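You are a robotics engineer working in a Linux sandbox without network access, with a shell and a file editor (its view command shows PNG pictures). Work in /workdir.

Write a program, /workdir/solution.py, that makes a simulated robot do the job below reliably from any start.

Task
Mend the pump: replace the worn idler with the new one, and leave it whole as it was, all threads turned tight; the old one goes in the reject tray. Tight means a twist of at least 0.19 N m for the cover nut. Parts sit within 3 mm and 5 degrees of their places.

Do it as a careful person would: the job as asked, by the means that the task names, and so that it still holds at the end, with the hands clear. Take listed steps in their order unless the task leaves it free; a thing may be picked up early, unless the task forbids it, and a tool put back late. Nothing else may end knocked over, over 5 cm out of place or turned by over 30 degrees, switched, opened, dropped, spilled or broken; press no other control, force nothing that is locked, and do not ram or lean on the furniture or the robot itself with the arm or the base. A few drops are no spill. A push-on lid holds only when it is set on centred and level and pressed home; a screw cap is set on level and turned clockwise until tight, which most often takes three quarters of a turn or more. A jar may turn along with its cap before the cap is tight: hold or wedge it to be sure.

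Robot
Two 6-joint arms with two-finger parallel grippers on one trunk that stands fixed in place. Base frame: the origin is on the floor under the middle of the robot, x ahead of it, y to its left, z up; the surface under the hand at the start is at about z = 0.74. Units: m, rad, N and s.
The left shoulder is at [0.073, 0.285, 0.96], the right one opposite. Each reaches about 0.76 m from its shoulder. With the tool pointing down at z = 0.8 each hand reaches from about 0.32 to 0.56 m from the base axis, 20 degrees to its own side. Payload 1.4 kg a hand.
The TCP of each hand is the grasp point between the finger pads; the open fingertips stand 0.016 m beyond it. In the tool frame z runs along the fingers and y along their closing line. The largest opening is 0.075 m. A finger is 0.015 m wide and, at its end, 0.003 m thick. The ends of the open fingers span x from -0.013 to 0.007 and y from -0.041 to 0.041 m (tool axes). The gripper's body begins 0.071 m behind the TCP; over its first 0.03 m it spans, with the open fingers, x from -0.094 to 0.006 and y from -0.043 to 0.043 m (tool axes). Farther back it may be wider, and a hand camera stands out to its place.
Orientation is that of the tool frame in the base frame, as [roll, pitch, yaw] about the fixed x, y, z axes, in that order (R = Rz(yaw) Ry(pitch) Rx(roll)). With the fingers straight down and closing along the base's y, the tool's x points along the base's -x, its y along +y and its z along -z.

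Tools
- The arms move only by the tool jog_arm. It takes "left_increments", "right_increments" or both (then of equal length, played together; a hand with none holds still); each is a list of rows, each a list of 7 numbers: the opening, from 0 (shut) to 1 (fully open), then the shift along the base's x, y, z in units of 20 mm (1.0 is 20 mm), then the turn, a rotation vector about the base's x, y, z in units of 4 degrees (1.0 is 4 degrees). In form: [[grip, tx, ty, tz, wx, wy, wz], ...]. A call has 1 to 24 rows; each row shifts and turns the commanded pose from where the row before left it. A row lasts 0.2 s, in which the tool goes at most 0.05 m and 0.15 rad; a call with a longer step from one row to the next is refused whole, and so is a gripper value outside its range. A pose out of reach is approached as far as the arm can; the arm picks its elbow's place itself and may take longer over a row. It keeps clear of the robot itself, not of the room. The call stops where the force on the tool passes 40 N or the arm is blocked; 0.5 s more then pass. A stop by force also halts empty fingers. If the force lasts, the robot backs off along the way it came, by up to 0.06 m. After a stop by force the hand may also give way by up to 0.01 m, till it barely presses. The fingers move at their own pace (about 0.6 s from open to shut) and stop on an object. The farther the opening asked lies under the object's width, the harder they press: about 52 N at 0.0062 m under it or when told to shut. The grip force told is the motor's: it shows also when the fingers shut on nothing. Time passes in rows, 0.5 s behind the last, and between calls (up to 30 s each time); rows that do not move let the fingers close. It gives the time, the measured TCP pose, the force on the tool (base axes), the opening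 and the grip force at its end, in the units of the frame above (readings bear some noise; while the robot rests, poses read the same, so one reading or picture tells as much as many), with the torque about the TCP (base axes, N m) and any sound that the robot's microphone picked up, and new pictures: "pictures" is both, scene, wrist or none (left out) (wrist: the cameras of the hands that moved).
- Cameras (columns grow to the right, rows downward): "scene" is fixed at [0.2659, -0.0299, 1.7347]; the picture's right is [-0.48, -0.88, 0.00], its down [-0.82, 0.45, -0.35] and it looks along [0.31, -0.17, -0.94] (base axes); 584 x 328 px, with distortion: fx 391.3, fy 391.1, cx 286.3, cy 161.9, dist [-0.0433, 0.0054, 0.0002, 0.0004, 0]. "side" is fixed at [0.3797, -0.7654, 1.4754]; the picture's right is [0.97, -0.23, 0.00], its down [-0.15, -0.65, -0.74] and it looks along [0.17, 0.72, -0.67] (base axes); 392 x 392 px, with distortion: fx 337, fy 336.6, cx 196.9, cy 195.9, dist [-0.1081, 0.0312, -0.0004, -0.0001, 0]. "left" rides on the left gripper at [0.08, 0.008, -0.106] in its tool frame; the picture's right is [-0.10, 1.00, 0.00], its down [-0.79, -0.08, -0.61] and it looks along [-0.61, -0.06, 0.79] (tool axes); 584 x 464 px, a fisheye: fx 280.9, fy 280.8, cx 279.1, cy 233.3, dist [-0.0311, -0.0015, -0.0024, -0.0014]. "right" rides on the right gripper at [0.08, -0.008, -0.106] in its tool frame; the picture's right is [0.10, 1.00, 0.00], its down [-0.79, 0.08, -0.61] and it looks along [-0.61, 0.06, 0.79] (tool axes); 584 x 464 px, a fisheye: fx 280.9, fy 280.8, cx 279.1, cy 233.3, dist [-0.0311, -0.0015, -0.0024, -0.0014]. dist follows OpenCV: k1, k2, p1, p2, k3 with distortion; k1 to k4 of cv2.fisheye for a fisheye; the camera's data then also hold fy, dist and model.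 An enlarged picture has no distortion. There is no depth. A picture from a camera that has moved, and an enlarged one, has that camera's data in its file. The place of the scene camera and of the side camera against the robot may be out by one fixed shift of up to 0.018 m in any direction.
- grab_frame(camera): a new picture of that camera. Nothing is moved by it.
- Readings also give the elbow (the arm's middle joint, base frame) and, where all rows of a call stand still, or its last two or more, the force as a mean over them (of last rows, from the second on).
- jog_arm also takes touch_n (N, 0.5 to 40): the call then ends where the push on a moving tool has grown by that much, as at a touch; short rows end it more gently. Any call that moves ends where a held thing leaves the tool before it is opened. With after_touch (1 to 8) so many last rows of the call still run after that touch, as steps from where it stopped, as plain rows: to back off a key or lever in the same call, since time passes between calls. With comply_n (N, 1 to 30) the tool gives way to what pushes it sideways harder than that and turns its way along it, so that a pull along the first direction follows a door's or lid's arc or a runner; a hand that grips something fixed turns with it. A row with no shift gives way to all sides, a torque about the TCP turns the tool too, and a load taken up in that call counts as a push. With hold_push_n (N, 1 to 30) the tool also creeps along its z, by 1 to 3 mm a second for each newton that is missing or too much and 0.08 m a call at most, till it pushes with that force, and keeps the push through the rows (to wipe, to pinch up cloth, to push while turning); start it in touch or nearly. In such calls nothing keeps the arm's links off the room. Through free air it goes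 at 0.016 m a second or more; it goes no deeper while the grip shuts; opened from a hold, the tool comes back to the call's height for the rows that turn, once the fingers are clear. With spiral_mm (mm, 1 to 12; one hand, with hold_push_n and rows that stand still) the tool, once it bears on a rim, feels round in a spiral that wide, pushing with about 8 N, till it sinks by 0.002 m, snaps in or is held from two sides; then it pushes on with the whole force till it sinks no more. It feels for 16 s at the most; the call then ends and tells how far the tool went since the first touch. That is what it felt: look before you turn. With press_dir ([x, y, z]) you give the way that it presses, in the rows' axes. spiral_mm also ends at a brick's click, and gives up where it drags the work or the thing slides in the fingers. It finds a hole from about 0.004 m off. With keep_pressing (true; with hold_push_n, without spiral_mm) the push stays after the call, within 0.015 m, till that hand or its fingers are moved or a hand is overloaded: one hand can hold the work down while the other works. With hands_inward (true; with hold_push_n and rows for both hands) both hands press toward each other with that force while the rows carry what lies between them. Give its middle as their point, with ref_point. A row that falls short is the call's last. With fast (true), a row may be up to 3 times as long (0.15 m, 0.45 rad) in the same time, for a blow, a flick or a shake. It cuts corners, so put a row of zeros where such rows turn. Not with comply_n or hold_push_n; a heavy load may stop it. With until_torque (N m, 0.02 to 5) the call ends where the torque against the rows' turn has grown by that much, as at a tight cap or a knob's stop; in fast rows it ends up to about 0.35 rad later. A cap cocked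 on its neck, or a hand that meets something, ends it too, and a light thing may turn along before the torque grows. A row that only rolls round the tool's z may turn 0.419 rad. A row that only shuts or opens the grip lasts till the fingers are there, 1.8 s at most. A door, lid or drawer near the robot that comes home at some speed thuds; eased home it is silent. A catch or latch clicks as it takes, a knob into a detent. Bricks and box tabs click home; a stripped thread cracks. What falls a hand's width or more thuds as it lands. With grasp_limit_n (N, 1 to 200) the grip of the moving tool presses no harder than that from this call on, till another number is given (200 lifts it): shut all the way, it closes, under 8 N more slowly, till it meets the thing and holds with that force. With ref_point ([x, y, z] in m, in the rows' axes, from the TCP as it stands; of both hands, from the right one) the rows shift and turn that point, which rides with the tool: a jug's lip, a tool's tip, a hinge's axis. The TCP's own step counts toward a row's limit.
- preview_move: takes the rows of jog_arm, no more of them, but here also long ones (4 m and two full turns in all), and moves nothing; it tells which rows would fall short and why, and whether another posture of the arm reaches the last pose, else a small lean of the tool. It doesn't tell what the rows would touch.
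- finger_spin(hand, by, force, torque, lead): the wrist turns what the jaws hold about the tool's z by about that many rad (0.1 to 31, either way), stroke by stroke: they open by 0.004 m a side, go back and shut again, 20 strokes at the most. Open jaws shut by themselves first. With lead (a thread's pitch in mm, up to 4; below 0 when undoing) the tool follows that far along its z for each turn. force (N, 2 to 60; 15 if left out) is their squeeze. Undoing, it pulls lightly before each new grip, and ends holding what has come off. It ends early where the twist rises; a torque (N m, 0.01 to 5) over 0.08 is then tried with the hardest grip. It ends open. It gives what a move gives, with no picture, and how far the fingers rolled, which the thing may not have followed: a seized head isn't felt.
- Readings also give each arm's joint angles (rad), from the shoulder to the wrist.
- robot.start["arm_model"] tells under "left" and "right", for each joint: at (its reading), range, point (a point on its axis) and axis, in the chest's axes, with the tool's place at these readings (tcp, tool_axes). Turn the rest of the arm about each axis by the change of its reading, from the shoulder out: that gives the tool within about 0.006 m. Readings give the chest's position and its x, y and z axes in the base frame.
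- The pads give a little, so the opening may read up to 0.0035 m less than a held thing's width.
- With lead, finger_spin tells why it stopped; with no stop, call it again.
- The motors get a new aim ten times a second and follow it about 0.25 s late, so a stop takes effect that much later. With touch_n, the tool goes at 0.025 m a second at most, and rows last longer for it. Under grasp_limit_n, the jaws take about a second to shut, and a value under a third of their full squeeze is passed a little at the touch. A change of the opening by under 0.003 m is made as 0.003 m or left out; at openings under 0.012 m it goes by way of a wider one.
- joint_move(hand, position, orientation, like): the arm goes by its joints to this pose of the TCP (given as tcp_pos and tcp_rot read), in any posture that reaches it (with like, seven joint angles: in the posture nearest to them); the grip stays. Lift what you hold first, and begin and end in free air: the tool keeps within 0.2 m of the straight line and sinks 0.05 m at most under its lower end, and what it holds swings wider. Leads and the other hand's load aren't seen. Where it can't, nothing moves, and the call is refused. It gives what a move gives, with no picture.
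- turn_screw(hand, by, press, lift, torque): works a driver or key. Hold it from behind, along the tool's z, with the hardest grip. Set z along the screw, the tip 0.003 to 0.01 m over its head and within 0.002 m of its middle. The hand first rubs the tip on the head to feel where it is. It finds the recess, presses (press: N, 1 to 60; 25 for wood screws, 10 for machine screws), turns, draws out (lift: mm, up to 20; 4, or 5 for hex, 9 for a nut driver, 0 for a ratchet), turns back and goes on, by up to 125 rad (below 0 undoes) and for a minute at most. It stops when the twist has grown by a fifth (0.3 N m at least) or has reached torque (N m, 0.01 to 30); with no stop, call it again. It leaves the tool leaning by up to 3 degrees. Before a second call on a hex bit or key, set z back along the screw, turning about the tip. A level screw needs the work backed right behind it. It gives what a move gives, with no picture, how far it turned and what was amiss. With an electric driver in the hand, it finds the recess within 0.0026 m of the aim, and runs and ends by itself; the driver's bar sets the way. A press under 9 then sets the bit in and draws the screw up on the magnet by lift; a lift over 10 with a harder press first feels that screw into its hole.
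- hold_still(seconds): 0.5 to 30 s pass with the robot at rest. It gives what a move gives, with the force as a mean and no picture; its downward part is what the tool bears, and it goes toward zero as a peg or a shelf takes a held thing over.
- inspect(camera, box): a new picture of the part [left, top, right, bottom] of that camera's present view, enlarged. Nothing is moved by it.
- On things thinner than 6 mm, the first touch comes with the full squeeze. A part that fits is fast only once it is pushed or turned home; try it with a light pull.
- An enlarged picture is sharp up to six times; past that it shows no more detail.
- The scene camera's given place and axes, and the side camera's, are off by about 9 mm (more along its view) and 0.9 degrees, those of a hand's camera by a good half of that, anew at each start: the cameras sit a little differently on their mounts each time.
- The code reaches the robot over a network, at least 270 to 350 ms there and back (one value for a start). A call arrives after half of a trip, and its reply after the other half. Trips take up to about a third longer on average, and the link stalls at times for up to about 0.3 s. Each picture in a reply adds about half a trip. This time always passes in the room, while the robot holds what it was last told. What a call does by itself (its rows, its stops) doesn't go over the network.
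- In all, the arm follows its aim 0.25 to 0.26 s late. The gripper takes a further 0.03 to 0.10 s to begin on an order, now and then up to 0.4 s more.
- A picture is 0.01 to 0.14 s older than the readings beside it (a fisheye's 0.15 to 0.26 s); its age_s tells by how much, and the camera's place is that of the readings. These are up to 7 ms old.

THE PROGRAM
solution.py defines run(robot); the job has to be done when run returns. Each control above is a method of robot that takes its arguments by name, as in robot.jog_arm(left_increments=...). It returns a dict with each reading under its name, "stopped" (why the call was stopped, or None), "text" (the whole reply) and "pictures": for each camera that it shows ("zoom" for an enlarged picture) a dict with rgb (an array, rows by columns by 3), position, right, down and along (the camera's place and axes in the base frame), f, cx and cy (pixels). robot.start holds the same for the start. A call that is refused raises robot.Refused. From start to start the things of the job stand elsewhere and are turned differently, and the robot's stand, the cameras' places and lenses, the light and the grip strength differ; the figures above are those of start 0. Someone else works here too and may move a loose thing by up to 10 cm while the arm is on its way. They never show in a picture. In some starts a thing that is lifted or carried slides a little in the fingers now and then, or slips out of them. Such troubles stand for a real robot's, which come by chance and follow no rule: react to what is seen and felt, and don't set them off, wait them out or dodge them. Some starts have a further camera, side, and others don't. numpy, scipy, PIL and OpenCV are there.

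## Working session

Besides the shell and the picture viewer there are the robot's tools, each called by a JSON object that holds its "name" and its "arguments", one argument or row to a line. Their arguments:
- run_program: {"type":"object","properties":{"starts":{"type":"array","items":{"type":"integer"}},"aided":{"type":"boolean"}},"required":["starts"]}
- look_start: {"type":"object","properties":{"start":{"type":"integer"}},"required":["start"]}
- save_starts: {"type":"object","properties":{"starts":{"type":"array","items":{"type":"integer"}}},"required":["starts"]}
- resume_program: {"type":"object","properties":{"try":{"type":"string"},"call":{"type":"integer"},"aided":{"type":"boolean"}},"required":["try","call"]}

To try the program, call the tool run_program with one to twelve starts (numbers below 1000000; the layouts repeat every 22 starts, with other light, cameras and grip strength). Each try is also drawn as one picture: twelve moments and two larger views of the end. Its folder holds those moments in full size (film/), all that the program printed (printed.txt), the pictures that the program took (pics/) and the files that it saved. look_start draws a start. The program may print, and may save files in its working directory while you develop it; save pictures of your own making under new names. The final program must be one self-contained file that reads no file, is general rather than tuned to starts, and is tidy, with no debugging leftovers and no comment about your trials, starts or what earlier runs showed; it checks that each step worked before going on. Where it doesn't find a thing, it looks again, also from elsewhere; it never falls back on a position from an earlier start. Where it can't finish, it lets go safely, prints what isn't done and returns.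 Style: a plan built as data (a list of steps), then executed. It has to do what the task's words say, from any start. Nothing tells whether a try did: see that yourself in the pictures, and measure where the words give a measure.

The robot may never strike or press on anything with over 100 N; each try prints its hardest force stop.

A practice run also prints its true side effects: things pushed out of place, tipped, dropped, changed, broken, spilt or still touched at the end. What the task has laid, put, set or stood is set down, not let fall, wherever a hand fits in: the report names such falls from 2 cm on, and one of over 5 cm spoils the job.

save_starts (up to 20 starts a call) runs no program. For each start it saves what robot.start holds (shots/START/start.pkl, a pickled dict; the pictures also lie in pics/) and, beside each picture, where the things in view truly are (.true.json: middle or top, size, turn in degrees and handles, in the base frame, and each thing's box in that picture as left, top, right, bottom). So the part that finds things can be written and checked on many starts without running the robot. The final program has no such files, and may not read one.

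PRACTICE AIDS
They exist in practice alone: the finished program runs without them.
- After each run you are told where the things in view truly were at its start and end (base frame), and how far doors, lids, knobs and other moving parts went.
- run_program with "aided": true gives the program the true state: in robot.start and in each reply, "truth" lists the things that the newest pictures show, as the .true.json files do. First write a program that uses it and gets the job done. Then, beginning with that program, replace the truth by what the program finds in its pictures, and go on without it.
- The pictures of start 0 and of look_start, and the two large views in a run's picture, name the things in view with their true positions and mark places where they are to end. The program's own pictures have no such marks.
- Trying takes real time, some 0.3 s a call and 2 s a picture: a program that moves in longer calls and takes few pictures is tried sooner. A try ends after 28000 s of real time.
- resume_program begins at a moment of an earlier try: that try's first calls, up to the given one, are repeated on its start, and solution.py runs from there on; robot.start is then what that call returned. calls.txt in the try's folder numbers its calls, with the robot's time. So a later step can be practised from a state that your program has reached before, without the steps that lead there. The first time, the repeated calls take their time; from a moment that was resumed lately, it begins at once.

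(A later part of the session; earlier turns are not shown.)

{"name": "run_program", "arguments": {
  "starts": [56,57,58,59,60,61,62,63,64,65,66,67],
  "aided": true
}}

```text
start 56: the program ran to its end; ended at 2198 s after 1013 calls; force stops 0; side effects: none; picture: runs/036_start56/film.png
truly, at the start (base frame, m): idler middle [0.511, -0.377, 0.76], turned 40.0 degrees; pump cover middle [0.52, -0.2, 0.792], turned -90.0 degrees; pump pulley middle [0.52, -0.182, 0.83], turned -90.0 degrees; cover nut middle [0.52, -0.142, 0.806], turned -90.0 degrees; cover nut middle [0.52, -0.258, 0.806], turned -90.0 degrees; worn idler middle [0.521, -0.219, 0.784], turned 75.0 degrees; pump scrap top [0.545, 0.07, 0.744], turned -87.0 degrees; reject tray middle [0.545, 0.07, 0.754], turned -87.0 degrees; safety goggles middle [0.675, -0.46, 0.777], turned -102.0 degrees
truly, at the end (base frame, m): driving gear middle [0.52, -0.182, 0.801], turned -87.0 degrees; idler middle [0.52, -0.218, 0.784], turned -47.0 degrees; pump cover middle [0.52, -0.2, 0.792], turned -90.0 degrees; pump pulley middle [0.52, -0.182, 0.83], turned -90.0 degrees; cover nut middle [0.52, -0.142, 0.806], turned 160.0 degrees; cover nut middle [0.52, -0.258, 0.806], turned 59.0 degrees; worn idler middle [0.54, 0.061, 0.764], turned 59.0 degrees; pump scrap top [0.545, 0.07, 0.744], turned -87.0 degrees; reject tray middle [0.545, 0.07, 0.754], turned -87.0 degrees; safety goggles middle [0.675, -0.46, 0.777], turned -102.0 degrees; rubber mallet middle [0.705, 0.13, 0.769], turned -86.0 degrees
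NOTE dropped worn idler [-89.73  25.84 118.28] r[ 2.21 -1.39 -2.82] tilt3
Setback: the worn idler left the fingers.
ASTRAY worn idler state 373
FOUND 402 [-28.83 137.27   4.62] r[  0.     0.   -17.74] tilt0 base [ 648.08 -171.28  763.24]
TRUTH [('idler', [0.511, -0.377, 0.76], 0), ('worn idler', [0.66, -0.171, 0.76], 0)]
NOTE dropped new idler [126.27  -6.9  115.88] r[-1.53  1.41 -5.18] tilt2
Setback: the new idler left the fingers.
ASTRAY new idler state 445
FOUND 451 [127.3  -10.59  -1.36] r[0.   0.   1.05] tilt0 base [ 500.76 -325.65  757.82]
TRUTH [('idler', [0.509, -0.327, 0.76], 0), ('worn idler', [0.54, 0.061, 0.764], 0)]
NOTE dropped cover [ -3.11  -4.89 119.6 ] r[ 0.41 -1.05  0.24] tilt1
Setback: the cover left the fingers.
ASTRAY cover state 497
FOUND 502 [ 0.4   2.5  58.35] r[ 4.66 -2.94 -9.73] tilt6 base [ 514.73 -196.44  807.31]
TRUTH [('cover nut', [0.42, -0.073, 0.75], 0), ('cover nut', [0.405, -0.309, 0.75], 0)]
NOTE dropped second nut [-62.49 -20.29  93.31] r[-2.59 -3.16 80.14] tilt4
Setback: the second nut left the fingers.
ASTRAY second nut state 624
FOUND 630 [ -58.94 -162.8    -0.83] r[-60.95 -48.74  67.76] tilt73 base [ 353.22 -131.04  741.43]
TRUTH [('cover nut', [0.359, -0.133, 0.752], 68), ('cover nut', [0.52, -0.258, 0.812], 0)]
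= draw_tight(first nut, 0.1745) -> 0.4100
= draw_tight(second nut, 0.1745) -> 0.4000
NOTE dropped pulley [-17.79  -3.16 103.47] r[-0.47 -0.04 -0.4 ] tilt0
Setback: the pulley left the fingers.
ASTRAY pulley state 970
FOUND 976 [ -13.27 -148.35    1.17] r[  0.     0.   145.65] tilt0 base [ 363.08 -185.07  749.  ]
TRUTH [('pump pulley', [0.372, -0.187, 0.748], 0), ('pump pulley', [0.372, -0.187, 0.748], 0)]
Setback: the pulley lies otherwise than it seemed.
FINISHED #1013 t2198.3 cpu446

start 57: the program ran to its end; ended at 1701 s after 849 calls; force stops 0; side effects: none; picture: runs/036_start57/film.png
truly, at the start (base frame, m): idler middle [0.368, -0.258, 0.76], turned -89.0 degrees; pump cover middle [0.52, -0.15, 0.792], turned -90.0 degrees; pump pulley middle [0.52, -0.132, 0.83], turned -90.0 degrees; cover nut middle [0.52, -0.092, 0.806], turned -90.0 degrees; cover nut middle [0.52, -0.208, 0.806], turned -90.0 degrees; worn idler middle [0.521, -0.169, 0.784], turned 75.0 degrees; pump scrap top [0.545, 0.12, 0.744], turned -87.0 degrees; reject tray middle [0.545, 0.12, 0.754], turned -87.0 degrees; safety goggles middle [0.675, -0.41, 0.777], turned -102.0 degrees
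truly, at the end (base frame, m): driving gear middle [0.52, -0.132, 0.801], turned -90.0 degrees; idler middle [0.52, -0.168, 0.784], turned -165.0 degrees; pump cover middle [0.52, -0.15, 0.792], turned -90.0 degrees; pump pulley middle [0.52, -0.132, 0.83], turned -93.0 degrees; cover nut middle [0.52, -0.092, 0.806], turned -27.0 degrees; cover nut middle [0.52, -0.208, 0.806], turned 57.0 degrees; worn idler middle [0.551, 0.102, 0.764], turned 44.0 degrees; pump scrap top [0.545, 0.12, 0.744], turned -87.0 degrees; safety goggles middle [0.675, -0.41, 0.777], turned -102.0 degrees; reject tray middle [0.545, 0.12, 0.754], turned -87.0 degrees
NOTE dropped worn idler [-250.41   11.86   91.1 ] r[  5.79   9.42 -28.56] tilt11
Setback: the worn idler left the fingers.
ASTRAY worn idler state 377
FOUND 383 [-257.66   19.51   10.74] r[  0.     0.   -18.04] tilt0 base [527.94 105.62 770.79]
TRUTH [('idler', [0.368, -0.258, 0.76], 0), ('worn idler', [0.547, 0.111, 0.764], 0)]
= draw_tight(first nut, 0.1745) -> 0.4000
= draw_tight(second nut, 0.1745) -> 0.4300
FINISHED #849 t1701.1 cpu172

start 58: the program ran to its end; ended at 1186 s after 541 calls; force stops 0; side effects: none; picture: runs/036_start58/film.png
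truly, at the start (base frame, m): driving gear middle [0.52, -0.132, 0.801], turned -90.0 degrees; idler middle [0.443, -0.12, 0.76], turned -45.0 degrees; pump cover middle [0.52, -0.15, 0.792], turned -90.0 degrees; pump pulley middle [0.52, -0.132, 0.83], turned -90.0 degrees; cover nut middle [0.52, -0.092, 0.806], turned -90.0 degrees; cover nut middle [0.52, -0.208, 0.806], turned -90.0 degrees; worn idler middle [0.521, -0.169, 0.784], turned 75.0 degrees; pump scrap top [0.545, 0.12, 0.744], turned -87.0 degrees; reject tray middle [0.545, 0.12, 0.754], turned -87.0 degrees; safety goggles middle [0.675, -0.41, 0.777], turned -102.0 degrees
truly, at the end (base frame, m): driving gear middle [0.52, -0.132, 0.801], turned -91.0 degrees; idler middle [0.385, 0.168, 0.761], turned 80.0 degrees; pump cover middle [0.387, -0.376, 0.75], turned -180.0 degrees; pump pulley middle [0.385, -0.259, 0.748], turned -73.0 degrees; cover nut middle [0.401, -0.014, 0.75], turned -118.0 degrees; cover nut middle [0.493, -0.303, 0.75], turned -19.0 degrees; worn idler middle [0.553, 0.105, 0.764], turned -149.0 degrees; pump scrap top [0.546, 0.118, 0.744], turned -87.0 degrees; reject tray middle [0.546, 0.118, 0.754], turned -87.0 degrees; rubber mallet middle [0.705, 0.18, 0.769], turned -86.0 degrees
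Setback: the pulley left the fingers.
ASTRAY pulley state 37
FOUND 46 [  2.85 -96.71  11.91] r[17.85  6.42  0.03] tilt19 base [ 415.16 -157.57  759.04]
TRUTH [('pump pulley', [0.421, -0.153, 0.757], 22), ('pump pulley', [0.421, -0.153, 0.757], 22)]
Setback: the cover left the fingers.
ASTRAY cover state 382
FOUND 387 [ 0.    0.   41.36] r[0.   0.   0.15] tilt0 base [ 515.41 -155.68  791.21]
TRUTH [('cover nut', [0.401, -0.036, 0.75], 0), ('cover nut', [0.493, -0.303, 0.75], 0)]
NOTE dropped worn idler [-246.31   11.78   54.24] r[ 21.88 -11.96 133.1 ] tilt20
Setback: the worn idler left the fingers.
ASTRAY worn idler state 425
FOUND 431 [-239.46   43.64   12.31] r[  0.     0.   136.51] tilt0 base [561.9   84.71 772.11]
TRUTH [('idler', [0.444, -0.117, 0.76], 0), ('worn idler', [0.572, 0.095, 0.764], 0)]
NOTE dropped new idler [ -6.42 -28.54 115.98] r[ -2.8    0.52 -74.46] tilt3
Setback: the new idler left the fingers.
ASTRAY new idler state 473
FOUND 495 [-326.37 -154.57   17.1 ] r[-87.62 -38.64 -50.33] tilt92 base [380.11 169.8  757.55]
TRUTH [('idler', [0.385, 0.168, 0.761], 90), ('idler', [0.385, 0.168, 0.761], 90)]
Setback: the arm was stopped: something is in its way.
Setback: the arm was stopped: something is in its way.
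Setback: the arm was stopped: something is in its way.
Setback: the arm was stopped: something is in its way.
Setback: the arm was stopped: something is in its way.
Setback: the arm was stopped: something is in its way.
Setback: the arm was stopped: something is in its way.
Setback: the arm was stopped: something is in its way.
Setback: the arm was stopped: something is in its way.
Setback: the arm was stopped: something is in its way.
Setback: the arm was stopped: something is in its way.
Setback: the arm was stopped: something is in its way.
Setback: the arm was stopped: something is in its way.
Setback: the arm was stopped: something is in its way.
Setback: the arm was stopped: something is in its way.
raise Hopeless("the step keeps failing")
<run_path>.Hopeless: the step keeps failing

start 59: the program ran to its end; ended at 1611 s after 806 calls; force stops 0; side effects: none; picture: runs/036_start59/film.png
truly, at the start (base frame, m): idler middle [0.442, -0.043, 0.76], turned -131.0 degrees; pump cover middle [0.47, -0.2, 0.792], turned -90.0 degrees; pump pulley middle [0.47, -0.182, 0.83], turned -90.0 degrees; cover nut middle [0.47, -0.142, 0.806], turned -90.0 degrees; cover nut middle [0.47, -0.258, 0.806], turned -90.0 degrees; worn idler middle [0.471, -0.219, 0.784], turned 75.0 degrees; pump scrap top [0.495, 0.07, 0.744], turned -87.0 degrees; reject tray middle [0.495, 0.07, 0.754], turned -87.0 degrees; safety goggles middle [0.625, -0.46, 0.777], turned -102.0 degrees; rubber mallet middle [0.655, 0.13, 0.769], turned -86.0 degrees
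truly, at the end (base frame, m): driving gear middle [0.47, -0.182, 0.801], turned -91.0 degrees; idler middle [0.47, -0.218, 0.784], turned 44.0 degrees; pump cover middle [0.47, -0.2, 0.792], turned -90.0 degrees; pump pulley middle [0.47, -0.182, 0.83], turned -94.0 degrees; cover nut middle [0.47, -0.142, 0.806], turned -38.0 degrees; cover nut middle [0.47, -0.258, 0.806], turned 61.0 degrees; worn idler middle [0.483, 0.045, 0.764], turned 30.0 degrees; pump scrap top [0.495, 0.07, 0.744], turned -87.0 degrees; safety goggles middle [0.625, -0.46, 0.777], turned -102.0 degrees; reject tray middle [0.495, 0.07, 0.754], turned -87.0 degrees; rubber mallet middle [0.655, 0.13, 0.769], turned -86.0 degrees
NOTE dropped pulley [  -9.05 -147.23    1.54] r[-0.38 -0.03 14.65] tilt0
NOTE dropped new idler [19.7  -2.43 51.22] r[ -0.06  -0.86 -75.74] tilt1
Setback: the new idler left the fingers.
ASTRAY new idler state 370
FOUND 379 [17.91  0.33 37.59] r[  6.85  13.42 -74.57] tilt14 base [ 467.73 -214.7   793.44]
TRUTH [('idler', [0.467, -0.22, 0.795], 14), ('worn idler', [0.483, 0.045, 0.764], 0)]
= draw_tight(first nut, 0.1745) -> 0.4000
= draw_tight(second nut, 0.1745) -> 0.4400
FINISHED #806 t1610.8 cpu166

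start 60: the program ran to its end; ended at 3007 s after 1241 calls; force stops 0; side effects: none; picture: runs/036_start60/film.png
truly, at the start (base frame, m): idler middle [0.436, -0.321, 0.76], turned 103.0 degrees; pump cover middle [0.47, -0.2, 0.792], turned -90.0 degrees; pump pulley middle [0.47, -0.182, 0.83], turned -90.0 degrees; cover nut middle [0.47, -0.142, 0.806], turned -90.0 degrees; cover nut middle [0.47, -0.258, 0.806], turned -90.0 degrees; worn idler middle [0.471, -0.218, 0.784], turned 75.0 degrees; pump scrap top [0.495, 0.07, 0.744], turned -87.0 degrees; reject tray middle [0.495, 0.07, 0.754], turned -87.0 degrees; safety goggles middle [0.625, -0.46, 0.777], turned -102.0 degrees
truly, at the end (base frame, m): driving gear middle [0.47, -0.182, 0.801], turned -90.0 degrees; idler middle [0.47, -0.218, 0.784], turned 44.0 degrees; pump cover middle [0.47, -0.2, 0.792], turned -90.0 degrees; pump pulley middle [0.47, -0.182, 0.83], turned -93.0 degrees; cover nut middle [0.47, -0.142, 0.806], turned -87.0 degrees; cover nut middle [0.47, -0.258, 0.806], turned 61.0 degrees; worn idler middle [0.486, 0.044, 0.764], turned -46.0 degrees; pump scrap top [0.495, 0.07, 0.744], turned -87.0 degrees; safety goggles middle [0.625, -0.46, 0.777], turned -102.0 degrees; reject tray middle [0.495, 0.07, 0.754], turned -87.0 degrees; rubber mallet middle [0.655, 0.13, 0.769], turned -86.0 degrees
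 -0.162, 0.75], 0), ('cover nut', [0.339, -0.237, 0.75], 0)]
Setback: the cover had to be pushed clear.
ASTRAY cover state 665
FOUND 671 [ 0.    0.   28.72] r[  -0.     -0.   -179.34] tilt0 base [ 462.12 -194.34  779.92]
TRUTH [('cover nut', [0.326, -0.162, 0.75], 0), ('cover nut', [0.339, -0.237, 0.75], 0)]
Setback: the cover cannot be gripped as it seems to lie.
ASTRAY cover state 671
FOUND 678 [113.52  49.05   0.12] r[ -0.    -0.   -90.05] tilt0 base [ 512.54 -310.81  749.68]
TRUTH [('cover nut', [0.326, -0.162, 0.75], 0), ('cover nut', [0.339, -0.237, 0.75], 0)]
Setback: the cover had to be pushed clear.
ASTRAY cover state 690
FOUND 696 [113.67  50.69  -0.95] r[  0.     0.   -88.59] tilt0 base [ 512.71 -308.55  749.97]
TRUTH [('cover nut', [0.326, -0.162, 0.75], 0), ('cover nut', [0.339, -0.237, 0.75], 0)]
Setback: the cover had to be pushed clear.
ASTRAY cover state 708
FOUND 714 [121.28  47.56  -0.13] r[  0.     0.   -89.08] tilt0 base [ 509.17 -319.97  749.67]
TRUTH [('cover nut', [0.326, -0.162, 0.75], 0), ('cover nut', [0.339, -0.237, 0.75], 0)]
Setback: the cover had to be pushed clear.
ASTRAY cover state 724
FOUND 730 [114.62  52.46  -1.62] r[  0.     0.   -89.79] tilt0 base [ 512.33 -312.13  747.88]
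TRUTH [('cover nut', [0.326, -0.162, 0.75], 0), ('cover nut', [0.339, -0.237, 0.75], 0)]
Setback: the cover had to be pushed clear.
ASTRAY cover state 740
FOUND 746 [113.63  54.93  -0.52] r[  0.     0.   -89.72] tilt0 base [ 515.75 -308.18  750.52]
TRUTH [('cover nut', [0.326, -0.162, 0.75], 0), ('cover nut', [0.339, -0.237, 0.75], 0)]
Setback: the cover had to be pushed clear.
ASTRAY cover state 758
FOUND 764 [123.74  52.32  -2.35] r[ -0.    -0.   -90.05] tilt0 base [ 512.69 -320.28  749.32]
TRUTH [('cover nut', [0.326, -0.162, 0.75], 0), ('cover nut', [0.339, -0.237, 0.75], 0)]
NOTE dropped second nut [-57.87   0.31  81.11] r[-0.32 -1.31 87.03] tilt1
Setback: the second nut left the fingers.
ASTRAY second nut state 878
FOUND 883 [ -86.89 -164.06   20.11] yaw147.0 lean0.3 base [ 297.05 -110.67  751.56]
TRUTH [('cover nut', [0.306, -0.113, 0.75], 180), ('cover nut', [0.47, -0.258, 0.812], 0)]
Setback: the second nut is not where it was.
ASTRAY second nut state 886
FOUND 901 [ -86.77 -164.08   20.58] yaw147.0 lean0.6 base [ 295.57 -109.1   752.73]
TRUTH [('cover nut', [0.306, -0.113, 0.75], 180), ('cover nut', [0.47, -0.258, 0.812], 0)]
= draw_tight(first nut, 0.1745) -> 0.4400
= draw_tight(second nut, 0.1745) -> 0.4200
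FINISHED #1241 t3007.2 cpu898

start 61: the program ran to its end; ended at 1123 s after 504 calls; force stops 0; side effects: pump nut1 on the floor; picture: runs/036_start61/film.png
truly, at the start (base frame, m): idler middle [0.357, -0.205, 0.76], turned -94.0 degrees; pump cover middle [0.47, -0.2, 0.792], turned -90.0 degrees; pump pulley middle [0.47, -0.182, 0.83], turned -90.0 degrees; cover nut middle [0.47, -0.142, 0.806], turned -90.0 degrees; cover nut middle [0.47, -0.258, 0.806], turned -90.0 degrees; worn idler middle [0.471, -0.218, 0.784], turned 75.0 degrees; pump scrap top [0.458, -0.06, 0.744], turned -173.0 degrees; reject tray middle [0.458, -0.06, 0.754], turned -173.0 degrees; safety goggles middle [0.625, -0.46, 0.777], turned -102.0 degrees; rubber mallet middle [0.655, 0.13, 0.769], turned -86.0 degrees
truly, at the end (base frame, m): driving gear middle [0.47, -0.182, 0.801], turned -90.0 degrees; idler middle [0.47, -0.218, 0.784], turned 164.0 degrees; pump cover middle [0.47, -0.2, 0.792], turned -90.0 degrees; pump pulley middle [0.342, -0.31, 0.748], turned -105.0 degrees; cover nut middle [0.325, -0.116, 0.75], turned -106.0 degrees; cover nut middle [1.179, -0.979, 0.013], turned 9.0 degrees; worn idler middle [0.461, -0.058, 0.764], turned 90.0 degrees; pump scrap top [0.458, -0.06, 0.744], turned -173.0 degrees; safety goggles middle [0.625, -0.46, 0.777], turned -102.0 degrees
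NOTE dropped worn idler [-71.64  11.19 115.36] r[-0.79  1.42 59.39] tilt2
Setback: the worn idler left the fingers.
ASTRAY worn idler state 339
FOUND 345 [-80.31 101.05   4.4 ] r[ 0.    0.   61.39] tilt0 base [ 578.57 -119.31  758.5 ]
TRUTH [('idler', [0.357, -0.205, 0.76], 0), ('worn idler', [0.577, -0.119, 0.76], 0)]
NOTE dropped cover [ 57.72  -0.9  116.63] r[ -0.38  -0.96 -17.13] tilt1
Setback: the cover left the fingers.
ASTRAY cover state 423
FOUND 429 [141.8  -18.73  -0.16] r[ -0.    -0.   -91.76] tilt0 base [ 458.28 -344.34  745.11]
TRUTH [('cover nut', [0.325, -0.116, 0.75], 0), ('cover nut', [1.179, -0.979, 0.013], 90)]
Setback: the first nut is not where it was.
ASTRAY first nut state 460
TRUTH [('cover nut', [0.325, -0.116, 0.75], 0), ('cover nut', [1.179, -0.979, 0.013], 90)]
try: _find(job,part,*a); say('FOUND',job.robot.n,fmt(part.place),'base',apply(job.arm.in_base(part.place),part.shape.middle)*1000)
raise Hopeless(f"the {part.name} is nowhere to be seen")
<run_path>.Hopeless: the first nut is nowhere to be seen

start 62: the program ran to its end; ended at 2164 s after 1042 calls; force stops 0; side effects: none; picture: runs/036_start62/film.png
truly, at the start (base frame, m): idler middle [0.368, -0.266, 0.76], turned -170.0 degrees; pump cover middle [0.47, -0.15, 0.792], turned -90.0 degrees; pump pulley middle [0.47, -0.132, 0.83], turned -90.0 degrees; cover nut middle [0.47, -0.092, 0.806], turned -90.0 degrees; cover nut middle [0.47, -0.208, 0.806], turned -90.0 degrees; worn idler middle [0.471, -0.169, 0.784], turned 75.0 degrees; pump scrap top [0.495, 0.12, 0.744], turned -87.0 degrees; reject tray middle [0.495, 0.12, 0.754], turned -87.0 degrees; safety goggles middle [0.625, -0.41, 0.777], turned -102.0 degrees; rubber mallet middle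 [0.655, 0.18, 0.769], turned -86.0 degrees
truly, at the end (base frame, m): driving gear middle [0.47, -0.132, 0.801], turned -91.0 degrees; idler middle [0.47, -0.168, 0.784], turned 104.0 degrees; pump cover middle [0.47, -0.15, 0.792], turned -90.0 degrees; pump pulley middle [0.47, -0.132, 0.83], turned -94.0 degrees; cover nut middle [0.47, -0.092, 0.806], turned -148.0 degrees; cover nut middle [0.47, -0.208, 0.806], turned 177.0 degrees; worn idler middle [0.496, 0.094, 0.764], turned 45.0 degrees; pump scrap top [0.495, 0.12, 0.744], turned -87.0 degrees; safety goggles middle [0.625, -0.41, 0.777], turned -102.0 degrees; reject tray middle [0.495, 0.12, 0.754], turned -87.0 degrees; rubber mallet middle [0.655, 0.18, 0.769], turned -86.0 degrees
323.95 -144.69  743.64]
TRUTH [('pump pulley', [0.315, -0.147, 0.748], 0), ('pump pulley', [0.315, -0.147, 0.748], 0)]
Setback: the pulley lies otherwise than it seemed.
NOTE dropped cover [-0.89  0.89 81.26] r[0.01 0.11 0.18] tilt0
Setback: the cover left the fingers.
ASTRAY cover state 342
FOUND 347 [ 0.    0.   41.45] r[0.   0.   0.44] tilt0 base [ 479.63 -146.94  787.07]
TRUTH [('cover nut', [0.412, -0.362, 0.75], 0), ('cover nut', [0.474, -0.3, 0.75], 0)]
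NOTE dropped worn idler [-30.35  14.77 115.71] r[ 0.58 -1.19  6.78] tilt1
Setback: the worn idler left the fingers.
ASTRAY worn idler state 385
FOUND 390 [18.83 -4.24 30.98] r[ 0.    0.   16.18] tilt0 base [ 474.34 -167.26  785.63]
TRUTH [('idler', [0.368, -0.266, 0.76], 0), ('worn idler', [0.471, -0.168, 0.784], 0)]
NOTE dropped new idler [118.49 -99.8   93.92] r[-0.22 -0.13  9.85] tilt0
Setback: the new idler left the fingers.
ASTRAY new idler state 427
FOUND 433 [115.24 -93.97  -1.2 ] r[0.   0.   9.77] tilt0 base [ 385.53 -266.58  751.88]
TRUTH [('idler', [0.375, -0.265, 0.76], 0), ('worn idler', [0.496, 0.094, 0.764], 0)]
NOTE dropped first nut [58.27  0.43 74.75] r[  0.06  -0.39 178.2 ] tilt0
Setback: the first nut left the fingers.
ASTRAY first nut state 530
FOUND 536 [111.83  -5.74  20.1 ] yaw-117.0 lean0.3 base [ 474.6  -263.93  745.34]
TRUTH []
Setback: the first nut left the fingers.
ASTRAY first nut state 553
FOUND 558 [108.59   9.55  20.3 ] yaw-116.7 lean0.3 base [ 489.58 -258.57  744.69]
TRUTH [('cover nut', [0.412, -0.362, 0.75], 0), ('cover nut', [0.479, -0.259, 0.75], 180)]
Setback: the second nut left the fingers.
ASTRAY second nut state 653
FOUND 658 [216.48 -54.03   7.53] r[ -1.85  69.33 -38.66] tilt68 base [ 421.03 -376.4   747.87]
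TRUTH [('cover nut', [0.412, -0.376, 0.752], 68), ('cover nut', [0.47, -0.208, 0.812], 0)]
Setback: the second nut left the fingers.
ASTRAY second nut state 673
FOUND 678 [261.07 -59.54  20.18] yaw-176.9 lean0.2 base [ 419.87 -411.45  746.43]
TRUTH [('cover nut', [0.41, -0.411, 0.75], 180), ('cover nut', [0.47, -0.208, 0.812], 0)]
= draw_tight(first nut, 0.1745) -> 0.4500
= draw_tight(second nut, 0.1745) -> 0.4500
Setback: the pulley left the fingers.
ASTRAY pulley state 996
FOUND 1001 [-18.     0.    82.67] r[ 0.    0.   -0.09] tilt0 base [ 478.74 -130.5   829.33]
TRUTH [('pump pulley', [0.47, -0.132, 0.83], 1), ('pump pulley', [0.47, -0.132, 0.83], 1)]
NOTE dropped pulley [-18.51   0.24  92.63] r[-0.25  0.12 -0.05] tilt0
FINISHED #1042 t2163.4 cpu314

start 63: the program ran to its end; ended at 1936 s after 925 calls; force stops 0; side effects: none; picture: runs/036_start63/film.png
truly, at the start (base frame, m): idler middle [0.334, -0.199, 0.76], turned -78.0 degrees; pump cover middle [0.47, -0.2, 0.792], turned -90.0 degrees; pump pulley middle [0.47, -0.182, 0.83], turned -90.0 degrees; cover nut middle [0.47, -0.142, 0.806], turned -90.0 degrees; cover nut middle [0.47, -0.258, 0.806], turned -90.0 degrees; worn idler middle [0.471, -0.219, 0.784], turned 75.0 degrees; pump scrap top [0.495, 0.07, 0.744], turned -87.0 degrees; reject tray middle [0.495, 0.07, 0.754], turned -87.0 degrees; safety goggles middle [0.625, -0.46, 0.777], turned -102.0 degrees
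truly, at the end (base frame, m): driving gear middle [0.47, -0.182, 0.801], turned -92.0 degrees; idler middle [0.47, -0.218, 0.784], turned -165.0 degrees; pump cover middle [0.47, -0.2, 0.792], turned -90.0 degrees; pump pulley middle [0.47, -0.182, 0.83], turned -95.0 degrees; cover nut middle [0.47, -0.142, 0.806], turned 13.0 degrees; cover nut middle [0.47, -0.258, 0.806], turned 63.0 degrees; worn idler middle [0.501, 0.074, 0.764], turned 60.0 degrees; pump scrap top [0.497, 0.07, 0.744], turned -86.0 degrees; safety goggles middle [0.625, -0.46, 0.777], turned -102.0 degrees; reject tray middle [0.497, 0.07, 0.754], turned -86.0 degrees; rubber mallet middle [0.655, 0.13, 0.769], turned -86.0 degrees
NOTE dropped cover [-1.16  2.12 85.43] r[0.23 0.23 0.14] tilt0
Setback: the cover left the fingers.
ASTRAY cover state 333
FOUND 338 [ 0.    0.   42.12] r[ 0.    0.   -0.35] tilt0 base [ 469.13 -197.76  790.32]
TRUTH [('cover nut', [0.339, -0.294, 0.75], 0), ('cover nut', [0.474, -0.354, 0.75], 0)]
NOTE dropped worn idler [-254.36   14.07   52.8 ] r[ -0.36   0.17 -29.23] tilt0
Setback: the worn idler left the fingers.
ASTRAY worn idler state 376
FOUND 382 [-256.31   36.51    8.79] r[  0.     0.   -36.79] tilt0 base [504.99  58.66 767.58]
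TRUTH [('idler', [0.334, -0.199, 0.76], 0), ('worn idler', [0.512, 0.058, 0.764], 0)]
NOTE dropped cover [  0.17  -3.59 115.  ] r[-0.13 -0.9   0.02] tilt1
Setback: the cover left the fingers.
ASTRAY cover state 455
FOUND 464 [ 2.24 -0.51 72.83] r[-0.42  6.79  0.31] tilt7 base [ 470.2  -200.63  824.42]
TRUTH [('cover nut', [0.339, -0.294, 0.75], 0), ('cover nut', [0.474, -0.354, 0.75], 0)]
NOTE dropped second nut [  80.74 -104.32  110.14] r[ -1.62  -3.05 -17.93] tilt3
Setback: the second nut left the fingers.
ASTRAY second nut state 561
FOUND 566 [ 100.97 -167.13   20.15] yaw112.0 lean0.3 base [ 302.42 -301.15  750.31]
TRUTH [('cover nut', [0.303, -0.301, 0.75], 180), ('cover nut', [0.47, -0.258, 0.812], 0)]
= draw_tight(first nut, 0.1745) -> 0.4200
= draw_tight(second nut, 0.1745) -> 0.4000
FINISHED #925 t1936.2 cpu219

start 64: the program ran to its end; ended at 1950 s after 984 calls; force stops 0; side effects: none; picture: runs/036_start64/film.png
truly, at the start (base frame, m): driving gear middle [0.52, -0.132, 0.801], turned -90.0 degrees; idler middle [0.605, -0.212, 0.76], turned 38.0 degrees; pump cover middle [0.52, -0.15, 0.792], turned -90.0 degrees; pump pulley middle [0.52, -0.132, 0.83], turned -90.0 degrees; cover nut middle [0.52, -0.092, 0.806], turned -90.0 degrees; cover nut middle [0.52, -0.208, 0.806], turned -90.0 degrees; worn idler middle [0.521, -0.169, 0.784], turned 75.0 degrees; pump scrap top [0.545, 0.12, 0.744], turned -87.0 degrees; reject tray middle [0.545, 0.12, 0.754], turned -87.0 degrees
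truly, at the end (base frame, m): driving gear middle [0.52, -0.132, 0.801], turned -90.0 degrees; idler middle [0.52, -0.168, 0.784], turned -75.0 degrees; pump cover middle [0.52, -0.15, 0.792], turned -90.0 degrees; pump pulley middle [0.52, -0.132, 0.83], turned -93.0 degrees; cover nut middle [0.52, -0.092, 0.806], turned -36.0 degrees; cover nut middle [0.52, -0.208, 0.806], turned -26.0 degrees; worn idler middle [0.549, 0.12, 0.764], turned 41.0 degrees; pump scrap top [0.545, 0.12, 0.744], turned -87.0 degrees; safety goggles middle [0.675, -0.41, 0.777], turned -102.0 degrees; reject tray middle [0.545, 0.12, 0.754], turned -87.0 degrees
Setback: the new idler is not where it was.
ASTRAY new idler state 389
FOUND 394 [ 50.69 142.64   4.2 ] r[0.   0.   9.01] tilt0 base [ 664.6  -202.02  762.18]
TRUTH [('idler', [0.669, -0.2, 0.76], 0), ('worn idler', [0.549, 0.12, 0.764], 0)]
NOTE dropped new idler [13.29  3.4  52.22] r[ 1.43 -0.18 45.82] tilt1
Setback: the new idler left the fingers.
ASTRAY new idler state 416
FOUND 425 [16.08 -1.42 38.7 ] r[12.09 18.02 50.52] tilt21 base [ 520.14 -174.3   795.18]
TRUTH [('idler', [0.519, -0.173, 0.796], 20), ('worn idler', [0.549, 0.12, 0.764], 0)]
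NOTE dropped first nut [ 91.74 -14.34  75.33] r[ -3.29   0.68 151.59] tilt2
Setback: the first nut left the fingers.
ASTRAY first nut state 532
FOUND 537 [118.44 -25.33   8.99] r[ 88.85   2.01 127.87] tilt68 base [ 495.68 -282.06  751.29]
TRUTH [('cover nut', [0.386, -0.04, 0.75], 0), ('cover nut', [0.493, -0.278, 0.752], 68)]
Setback: the first nut does not stay where it was put.
ASTRAY first nut state 571
FOUND 576 [ 122.93 -114.61    1.17] r[ 0.    0.   13.97] tilt0 base [ 408.71 -276.18  750.43]
TRUTH [('cover nut', [0.386, -0.04, 0.75], 0), ('cover nut', [0.406, -0.273, 0.75], 0)]
= draw_tight(first nut, 0.1745) -> 0.4000
= draw_tight(second nut, 0.1745) -> 0.4200
NOTE dropped pulley [  -7.23 -145.76   90.05] r[-0.16 -0.06 17.05] tilt0
Setback: the pulley left the fingers.
ASTRAY pulley state 941
FOUND 947 [  -8.49 -142.13    1.36] r[ 0.    0.   17.52] tilt0 base [ 380.8  -143.21  748.31]
TRUTH [('pump pulley', [0.378, -0.141, 0.748], 0), ('pump pulley', [0.378, -0.141, 0.748], 0)]
FINISHED #984 t1949.5 cpu265

start 65: the program ran to its end; ended at 1813 s after 898 calls; force stops 0; side effects: none; picture: runs/036_start65/film.png
truly, at the start (base frame, m): driving gear middle [0.47, -0.232, 0.801], turned -90.0 degrees; idler middle [0.33, -0.304, 0.76], turned -177.0 degrees; pump cover middle [0.47, -0.25, 0.792], turned -90.0 degrees; pump pulley middle [0.47, -0.232, 0.83], turned -90.0 degrees; cover nut middle [0.47, -0.192, 0.806], turned -90.0 degrees; cover nut middle [0.47, -0.308, 0.806], turned -90.0 degrees; worn idler middle [0.471, -0.269, 0.784], turned 75.0 degrees; pump scrap top [0.495, 0.02, 0.744], turned -87.0 degrees; reject tray middle [0.495, 0.02, 0.754], turned -87.0 degrees
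truly, at the end (base frame, m): driving gear middle [0.47, -0.232, 0.801], turned -91.0 degrees; idler middle [0.47, -0.268, 0.784], turned 105.0 degrees; pump cover middle [0.47, -0.25, 0.792], turned -90.0 degrees; pump pulley middle [0.47, -0.232, 0.83], turned -94.0 degrees; cover nut middle [0.47, -0.192, 0.806], turned -11.0 degrees; cover nut middle [0.47, -0.308, 0.806], turned 84.0 degrees; worn idler middle [0.496, 0.018, 0.764], turned 16.0 degrees; pump scrap top [0.495, 0.02, 0.744], turned -87.0 degrees; reject tray middle [0.495, 0.02, 0.754], turned -87.0 degrees; rubber mallet middle [0.655, 0.08, 0.769], turned -86.0 degrees; safety goggles middle [0.625, -0.51, 0.777], turned -102.0 degrees
NOTE dropped worn idler [-273.15   21.96   47.22] r[  0.     0.63 -44.08] tilt1
Setback: the worn idler left the fingers.
ASTRAY worn idler state 376
FOUND 382 [-257.99   -1.3    11.98] r[  0.     0.   -42.83] tilt0 base [469.59  13.   770.26]
TRUTH [('idler', [0.33, -0.304, 0.76], 0), ('worn idler', [0.474, 0.01, 0.764], 0)]
NOTE dropped cover [ 89.98 -30.22 116.87] r[ -1.37  -3.22 -44.87] tilt3
Setback: the cover left the fingers.
ASTRAY cover state 463
FOUND 469 [135.72 -54.19  -0.69] r[  0.     0.   -77.85] tilt0 base [ 416.51 -383.55  750.22]
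TRUTH [('cover nut', [0.383, -0.106, 0.75], 0), ('cover nut', [0.489, -0.428, 0.75], 0)]
Setback: the first nut is not where it was.
ASTRAY first nut state 501
FOUND 506 [177.46  18.13   2.5 ] r[ 0.    0.   76.84] tilt0 base [ 489.38 -423.87  753.62]
TRUTH [('cover nut', [0.383, -0.106, 0.75], 0), ('cover nut', [0.489, -0.428, 0.75], 0)]
NOTE dropped second nut [-145.33  -86.97   90.7 ] r[ -0.06   0.08 -13.78] tilt0
Setback: the second nut left the fingers.
ASTRAY second nut state 554
FOUND 559 [-148.67  -79.03    9.92] r[-61.59 -27.27 -11.96] tilt67 base [401.51 -94.07 753.13]
TRUTH [('cover nut', [0.401, -0.098, 0.752], 68), ('cover nut', [0.47, -0.308, 0.812], 0)]
Setback: the second nut does not stay where it was put.
ASTRAY second nut state 576
FOUND 581 [-200.44 -132.66    2.54] r[ 0.    0.   17.43] tilt0 base [338.3  -46.01 752.  ]
TRUTH [('cover nut', [0.338, -0.05, 0.75], 0), ('cover nut', [0.47, -0.308, 0.812], 0)]
= draw_tight(first nut, 0.1745) -> 0.4100
= draw_tight(second nut, 0.1745) -> 0.4500
FINISHED #898 t1813.3 cpu230

start 66: the program ran to its end; ended at 2236 s after 690 calls; force stops 3, the hardest at 61 N; side effects: none; picture: runs/036_start66/film.png
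truly, at the start (base frame, m): idler middle [0.614, -0.168, 0.76], turned -140.0 degrees; pump cover middle [0.47, -0.2, 0.792], turned -90.0 degrees; pump pulley middle [0.47, -0.182, 0.83], turned -90.0 degrees; cover nut middle [0.47, -0.142, 0.806], turned -90.0 degrees; cover nut middle [0.47, -0.258, 0.806], turned -90.0 degrees; worn idler middle [0.471, -0.219, 0.784], turned 75.0 degrees; pump scrap top [0.495, 0.07, 0.744], turned -87.0 degrees; reject tray middle [0.495, 0.07, 0.754], turned -87.0 degrees; safety goggles middle [0.625, -0.46, 0.777], turned -102.0 degrees
truly, at the end (base frame, m): driving gear middle [0.47, -0.182, 0.801], turned -89.0 degrees; idler middle [0.262, -0.389, 0.756], turned 152.0 degrees; pump cover middle [0.382, -0.41, 0.75], turned 136.0 degrees; pump pulley middle [0.322, -0.169, 0.748], turned -65.0 degrees; cover nut middle [0.368, -0.073, 0.75], turned -110.0 degrees; cover nut middle [0.474, -0.353, 0.75], turned -25.0 degrees; worn idler middle [0.487, 0.048, 0.764], turned 45.0 degrees; pump scrap top [0.495, 0.07, 0.744], turned -87.0 degrees; reject tray middle [0.495, 0.07, 0.754], turned -87.0 degrees; safety goggles middle [0.625, -0.46, 0.777], turned -102.0 degrees; rubber mallet middle [0.655, 0.13, 0.769], turned -86.0 degrees; leaflet middle [0.851, -0.255, 0.873], turned -86.0 degrees
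29.04] tilt1
Setback: the worn idler left the fingers.
ASTRAY worn idler state 356
FOUND 362 [-244.08   14.58   10.95] r[  0.     0.   -27.53] tilt0 base [478.88  46.78 772.94]
TRUTH [('idler', [0.614, -0.168, 0.76], 0), ('worn idler', [0.49, 0.046, 0.764], 0)]
NOTE dropped new idler [ 20.56  -4.37 111.54] r[-1.06 -0.43 74.94] tilt1
Setback: the new idler left the fingers.
ASTRAY new idler state 404
FOUND 413 [17.78 -5.39 52.87] r[-91.11 -47.57  44.95] tilt99 base [ 468.19 -199.56  792.51]
TRUTH [('idler', [0.474, -0.201, 0.791], 98), ('worn idler', [0.487, 0.048, 0.764], 0)]
Setback: the new idler lies otherwise than it seemed.
Setback: the new idler lies otherwise than it seemed.
Setback: the hand does not come to rest at the new idler.
Setback: the arm was stopped: something is in its way.
Setback: the new idler is not where it was.
ASTRAY new idler state 475
TRUTH [('idler', [0.29, -0.264, 0.756], 123), ('worn idler', [0.487, 0.048, 0.764], 0)]
Setback: the arm was stopped: something is in its way.
ASTRAY new idler state 477
FOUND 505 [  77.62 -199.19   15.  ] yaw65.9 lean59.3 base [ 276.17 -262.91  747.53]
TRUTH [('idler', [0.29, -0.264, 0.756], 123), ('worn idler', [0.487, 0.048, 0.764], 0)]
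Setback: the arm was stopped: stopped in row 2 (right hand): the arm was blocked (forearm on something outside); the commanded pose is now the measured one.
Setback: the arm was stopped: stopped in row 8 (right hand): the arm was blocked (forearm on something outside); the commanded pose is now the measured one.
Setback: the arm was stopped: stopped in row 4 (right hand): the arm was blocked; the commanded pose is now the measured one.
Setback: the arm was stopped: stopped in row 8 (right hand): the force on the tool passed its limit at 44 N (the readings are from after the stop); the commanded pose is now the measured one.
Setback: the new idler lies otherwise than it seemed.
Setback: the arm was stopped: stopped in row 4 (right hand): the force on the tool passed its limit at 42 N (the readings are from after the stop); the commanded pose is now the measured one.
Setback: the new idler is not where it was.
ASTRAY new idler state 551
TRUTH [('idler', [0.262, -0.389, 0.756], 123), ('worn idler', [0.487, 0.048, 0.764], 0)]
try: _find(job,part,*a); say('FOUND',job.robot.n,fmt(part.place),'base',apply(job.arm.in_base(part.place),part.shape.middle)*1000)
raise Hopeless(f"the {part.name} is nowhere to be seen")
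<run_path>.Hopeless: the new idler is nowhere to be seen

start 67: the program ran to its end; ended at 2749 s after 851 calls; force stops 3, the hardest at 45 N; side effects: none; picture: runs/036_start67/film.png
truly, at the start (base frame, m): driving gear middle [0.47, -0.082, 0.801], turned -90.0 degrees; idler middle [0.379, -0.291, 0.76], turned -85.0 degrees; pump cover middle [0.47, -0.1, 0.792], turned -90.0 degrees; pump pulley middle [0.47, -0.082, 0.83], turned -90.0 degrees; cover nut middle [0.47, -0.042, 0.806], turned -90.0 degrees; cover nut middle [0.47, -0.158, 0.806], turned -90.0 degrees; worn idler middle [0.471, -0.119, 0.784], turned 75.0 degrees; pump scrap top [0.495, 0.17, 0.744], turned -87.0 degrees; reject tray middle [0.495, 0.17, 0.754], turned -87.0 degrees; rubber mallet middle [0.655, 0.23, 0.769], turned -86.0 degrees; safety goggles middle [0.625, -0.36, 0.777], turned -102.0 degrees
truly, at the end (base frame, m): driving gear middle [0.47, -0.082, 0.801], turned -90.0 degrees; idler middle [0.47, -0.118, 0.784], turned -16.0 degrees; pump cover middle [0.327, -0.476, 0.75], turned 91.0 degrees; pump pulley middle [0.324, -0.093, 0.748], turned -75.0 degrees; cover nut middle [0.355, 0.011, 0.75], turned -107.0 degrees; cover nut middle [0.334, -0.187, 0.75], turned -34.0 degrees; worn idler middle [0.476, 0.136, 0.764], turned -166.0 degrees; pump scrap top [0.495, 0.17, 0.744], turned -87.0 degrees; safety goggles middle [0.625, -0.36, 0.777], turned -102.0 degrees; reject tray middle [0.495, 0.17, 0.754], turned -87.0 degrees
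dler had to be pushed clear.
ASTRAY new idler state 527
FOUND 575 [  73.49 -151.9    17.74] r[ 17.17 -63.44 -27.36] tilt65 base [ 317.67 -159.78  764.17]
TRUTH [('idler', [0.309, -0.174, 0.756], 122), ('worn idler', [0.476, 0.136, 0.764], 0)]
Setback: the new idler is not where it was.
ASTRAY new idler state 578
FOUND 670 [  54.68 -157.75   30.18] yaw-80.5 lean57.2 base [ 311.36 -174.09  761.21]
TRUTH [('idler', [0.309, -0.174, 0.756], 122), ('worn idler', [0.476, 0.136, 0.764], 0)]
NOTE dropped cover [ 358.57 -120.56   96.66] r[  -2.21   -1.49 -162.79] tilt2
Setback: the cover left the fingers.
ASTRAY cover state 733
FOUND 740 [-188.07  197.31   -3.1 ] r[  0.     0.   122.04] tilt0 base [665.46  83.12 739.82]
TRUTH [('cover nut', [0.355, 0.011, 0.75], 0), ('cover nut', [0.334, -0.187, 0.75], 0)]
Setback: the cover cannot be gripped as it seems to lie.
ASTRAY cover state 740
FOUND 750 [-195.77  168.24   41.27] r[-56.16 -11.29 157.45] tilt40 base [639.01  98.43 791.09]
TRUTH [('cover nut', [0.355, 0.011, 0.75], 0), ('cover nut', [0.334, -0.187, 0.75], 0)]
Setback: the cover cannot be gripped as it seems to lie.
ASTRAY cover state 750
FOUND 786 [ 0.    0.   32.25] r[  -0.     -0.   -179.61] tilt0 base [ 469.95 -104.66  779.82]
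TRUTH [('cover nut', [0.355, 0.011, 0.75], 0), ('cover nut', [0.334, -0.187, 0.75], 0)]
Setback: the cover cannot be gripped as it seems to lie.
ASTRAY cover state 786
FOUND 796 [ 35.27 -34.38  79.94] r[-37.39 -38.89 -95.6 ] tilt47 base [ 443.06 -138.27  827.33]
TRUTH [('cover nut', [0.355, 0.011, 0.75], 0), ('cover nut', [0.334, -0.187, 0.75], 0)]
Setback: the cover is not where it was.
ASTRAY cover state 799
FOUND 826 [-13.28 -84.74  69.65] r[-58.36 -37.73 -60.38] tilt66 base [395.21 -89.71 815.47]
TRUTH [('cover nut', [0.355, 0.011, 0.75], 0), ('cover nut', [0.334, -0.187, 0.75], 0)]
Setback: the cover is not where it was.
ASTRAY cover state 829
FOUND 841 [227.24  90.71  33.72] r[-43.97 -20.79 -67.86] tilt46 base [ 565.35 -333.71  777.35]
TRUTH [('cover nut', [0.355, 0.011, 0.75], 0), ('cover nut', [0.334, -0.187, 0.75], 0)]
Setback: a pose is out of reach.
Setback: a pose is out of reach.
Setback: a pose is out of reach.
Setback: a pose is out of reach.
Setback: a pose is out of reach.
Setback: a pose is out of reach.
Setback: a pose is out of reach.
Setback: a pose is out of reach.
Setback: a pose is out of reach.
Setback: a pose is out of reach.
raise Hopeless("the step keeps failing")
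<run_path>.Hopeless: the step keeps failing
```

```bash
cd /workdir && cp -r src src_v36; grep -n "NOTE\|Setback\|FOUND" runs/036_start60/log.txt | sed 's/  */ /g' | cut -c1-130 | head -32; echo; grep -n "NOTE\|Setback\|FOUND\|^TRUTH" runs/036_start67/log.txt | sed 's/  */ /g' | cut -c1-140 | head -40
```

```text
294:Setback: the second nut left the fingers.
303:FOUND 322 [-189.78 82.71 8.29] r[-69.83 24.97 78.35] tilt68 base [550.93 -2.39 750.88]
340:Setback: the second nut is not where it was.
349:FOUND 362 [-236.17 -123.03 15.63] r[ 12.6 94.68 -57.27] tilt90 base [329.42 31.76 754.72]
355:Setback: the second nut is not where it was.
364:FOUND 370 [-236.52 -121.92 12.82] r[ 12.6 94.49 -57.31] tilt90 base [331.65 31.4 751.85]
399:Setback: the cover left the fingers.
405:FOUND 411 [ 0. 0. 41.55] r[0. 0. 0.15] tilt0 base [ 461.54 -195.84 792.02]
441:NOTE dropped worn idler [-267.72 18.83 48.73] r[ 10.07 -6.13 134.41] tilt9
442:Setback: the worn idler left the fingers.
541:FOUND 540 [-261.05 11.43 38.47] yaw-60.2 lean47.9 base [461.16 54.7 763.02]
570:Setback: the worn idler does not stay where it was put.
577:FOUND 568 [-254.54 -155.83 6.42] r[ -0. -0. -111.63] tilt0 base [305.69 57.71 766.17]
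643: NOTE dropped cover [ -0.47 -1.43 118.56] r[ 0.18 -0.27 0.08] tilt0
644:Setback: the cover left the fingers.
652:FOUND 653 [120.8 44.27 -0.58] r[ 0. 0. -89.64] tilt0 base [ 505.82 -318.54 749.74]
666:Setback: the cover had to be pushed clear.
673:FOUND 671 [ 0. 0. 28.72] r[ -0. -0. -179.34] tilt0 base [ 462.12 -194.34 779.92]
680:Setback: the cover cannot be gripped as it seems to lie.
688:FOUND 678 [113.52 49.05 0.12] r[ -0. -0. -90.05] tilt0 base [ 512.54 -310.81 749.68]
702:Setback: the cover had to be pushed clear.
710:FOUND 696 [113.67 50.69 -0.95] r[ 0. 0. -88.59] tilt0 base [ 512.71 -308.55 749.97]
724:Setback: the cover had to be pushed clear.
732:FOUND 714 [121.28 47.56 -0.13] r[ 0. 0. -89.08] tilt0 base [ 509.17 -319.97 749.67]
745:Setback: the cover had to be pushed clear.
753:FOUND 730 [114.62 52.46 -1.62] r[ 0. 0. -89.79] tilt0 base [ 512.33 -312.13 747.88]
766:Setback: the cover had to be pushed clear.
774:FOUND 746 [113.63 54.93 -0.52] r[ 0. 0. -89.72] tilt0 base [ 515.75 -308.18 750.52]
788:Setback: the cover had to be pushed clear.
796:FOUND 764 [123.74 52.32 -2.35] r[ -0. -0. -90.05] tilt0 base [ 512.69 -320.28 749.32]
885: NOTE dropped second nut [-57.87 0.31 81.11] r[-0.32 -1.31 87.03] tilt1
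886:Setback: the second nut left the fingers.

357: NOTE dropped new idler [192.69 -87.51 110.43] r[ 0.23 -0.01 5.71] tilt0
358:Setback: the new idler left the fingers.
371:FOUND 393 [172.52 -43.45 27.06] yaw45.8 lean58.1 base [ 441.59 -270.07 750.43]
372:TRUTH [('idler', [0.442, -0.265, 0.756], 123), ('worn idler', [0.476, 0.136, 0.764], 0)]
385:Setback: the new idler lies otherwise than it seemed.
397:Setback: the arm was stopped: stopped in row 7 (right hand): the force on the tool passed its limit at 45 N (the readings are from after
413:Setback: the new idler lies otherwise than it seemed.
418:Setback: the arm was stopped: something is in its way.
432:Setback: the arm was stopped: stopped in row 8 (right hand): the force on the tool passed its limit at 45 N (the readings are from after
445:Setback: the new idler had to be pushed clear.
458:FOUND 458 [ 126.51 -144.09 23.42] yaw23.0 lean58.8 base [ 342. -233.55 750.25]
459:TRUTH [('idler', [0.343, -0.232, 0.756], 122), ('worn idler', [0.476, 0.136, 0.764], 0)]
472:Setback: the new idler is not where it was.
476:TRUTH [('idler', [0.318, -0.218, 0.756], 123), ('worn idler', [0.476, 0.136, 0.764], 0)]
477:Setback: the arm was stopped: something is in its way.
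490:FOUND 478 [ 111.3 -167.77 22.79] yaw-0.8 lean57.5 base [ 317.52 -223.71 748.55]
491:TRUTH [('idler', [0.318, -0.218, 0.756], 123), ('worn idler', [0.476, 0.136, 0.764], 0)]
507:Setback: the arm was stopped: stopped in row 6 (right hand): the force on the tool passed its limit at 44 N (the readings are from after
514:Setback: the new idler lies otherwise than it seemed.
528:Setback: the new idler lies otherwise than it seemed.
535:Setback: the new idler is not where it was.
548:FOUND 515 [ 71.35 -168.1 21.87] yaw-43.5 lean57.2 base [ 295.83 -190.64 745.42]
549:TRUTH [('idler', [0.295, -0.187, 0.756], 122), ('worn idler', [0.476, 0.136, 0.764], 0)]
561:Setback: the new idler had to be pushed clear.
614:FOUND 575 [ 73.49 -151.9 17.74] r[ 17.17 -63.44 -27.36] tilt65 base [ 317.67 -159.78 764.17]
615:TRUTH [('idler', [0.309, -0.174, 0.756], 122), ('worn idler', [0.476, 0.136, 0.764], 0)]
622:Setback: the new idler is not where it was.
719:FOUND 670 [ 54.68 -157.75 30.18] yaw-80.5 lean57.2 base [ 311.36 -174.09 761.21]
720:TRUTH [('idler', [0.309, -0.174, 0.756], 122), ('worn idler', [0.476, 0.136, 0.764], 0)]
776: NOTE dropped cover [ 358.57 -120.56 96.66] r[ -2.21 -1.49 -162.79] tilt2
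777:Setback: the cover left the fingers.
786:FOUND 740 [-188.07 197.31 -3.1 ] r[ 0. 0. 122.04] tilt0 base [665.46 83.12 739.82]
787:TRUTH [('cover nut', [0.355, 0.011, 0.75], 0), ('cover nut', [0.334, -0.187, 0.75], 0)]
793:Setback: the cover cannot be gripped as it seems to lie.
806:FOUND 750 [-195.77 168.24 41.27] r[-56.16 -11.29 157.45] tilt40 base [639.01 98.43 791.09]
807:TRUTH [('cover nut', [0.355, 0.011, 0.75], 0), ('cover nut', [0.334, -0.187, 0.75], 0)]
812:Setback: the cover cannot be gripped as it seems to lie.
851:FOUND 786 [ 0. 0. 32.25] r[ -0. -0. -179.61] tilt0 base [ 469.95 -104.66 779.82]
852:TRUTH [('cover nut', [0.355, 0.011, 0.75], 0), ('cover nut', [0.334, -0.187, 0.75], 0)]
858:Setback: the cover cannot be gripped as it seems to lie.
```

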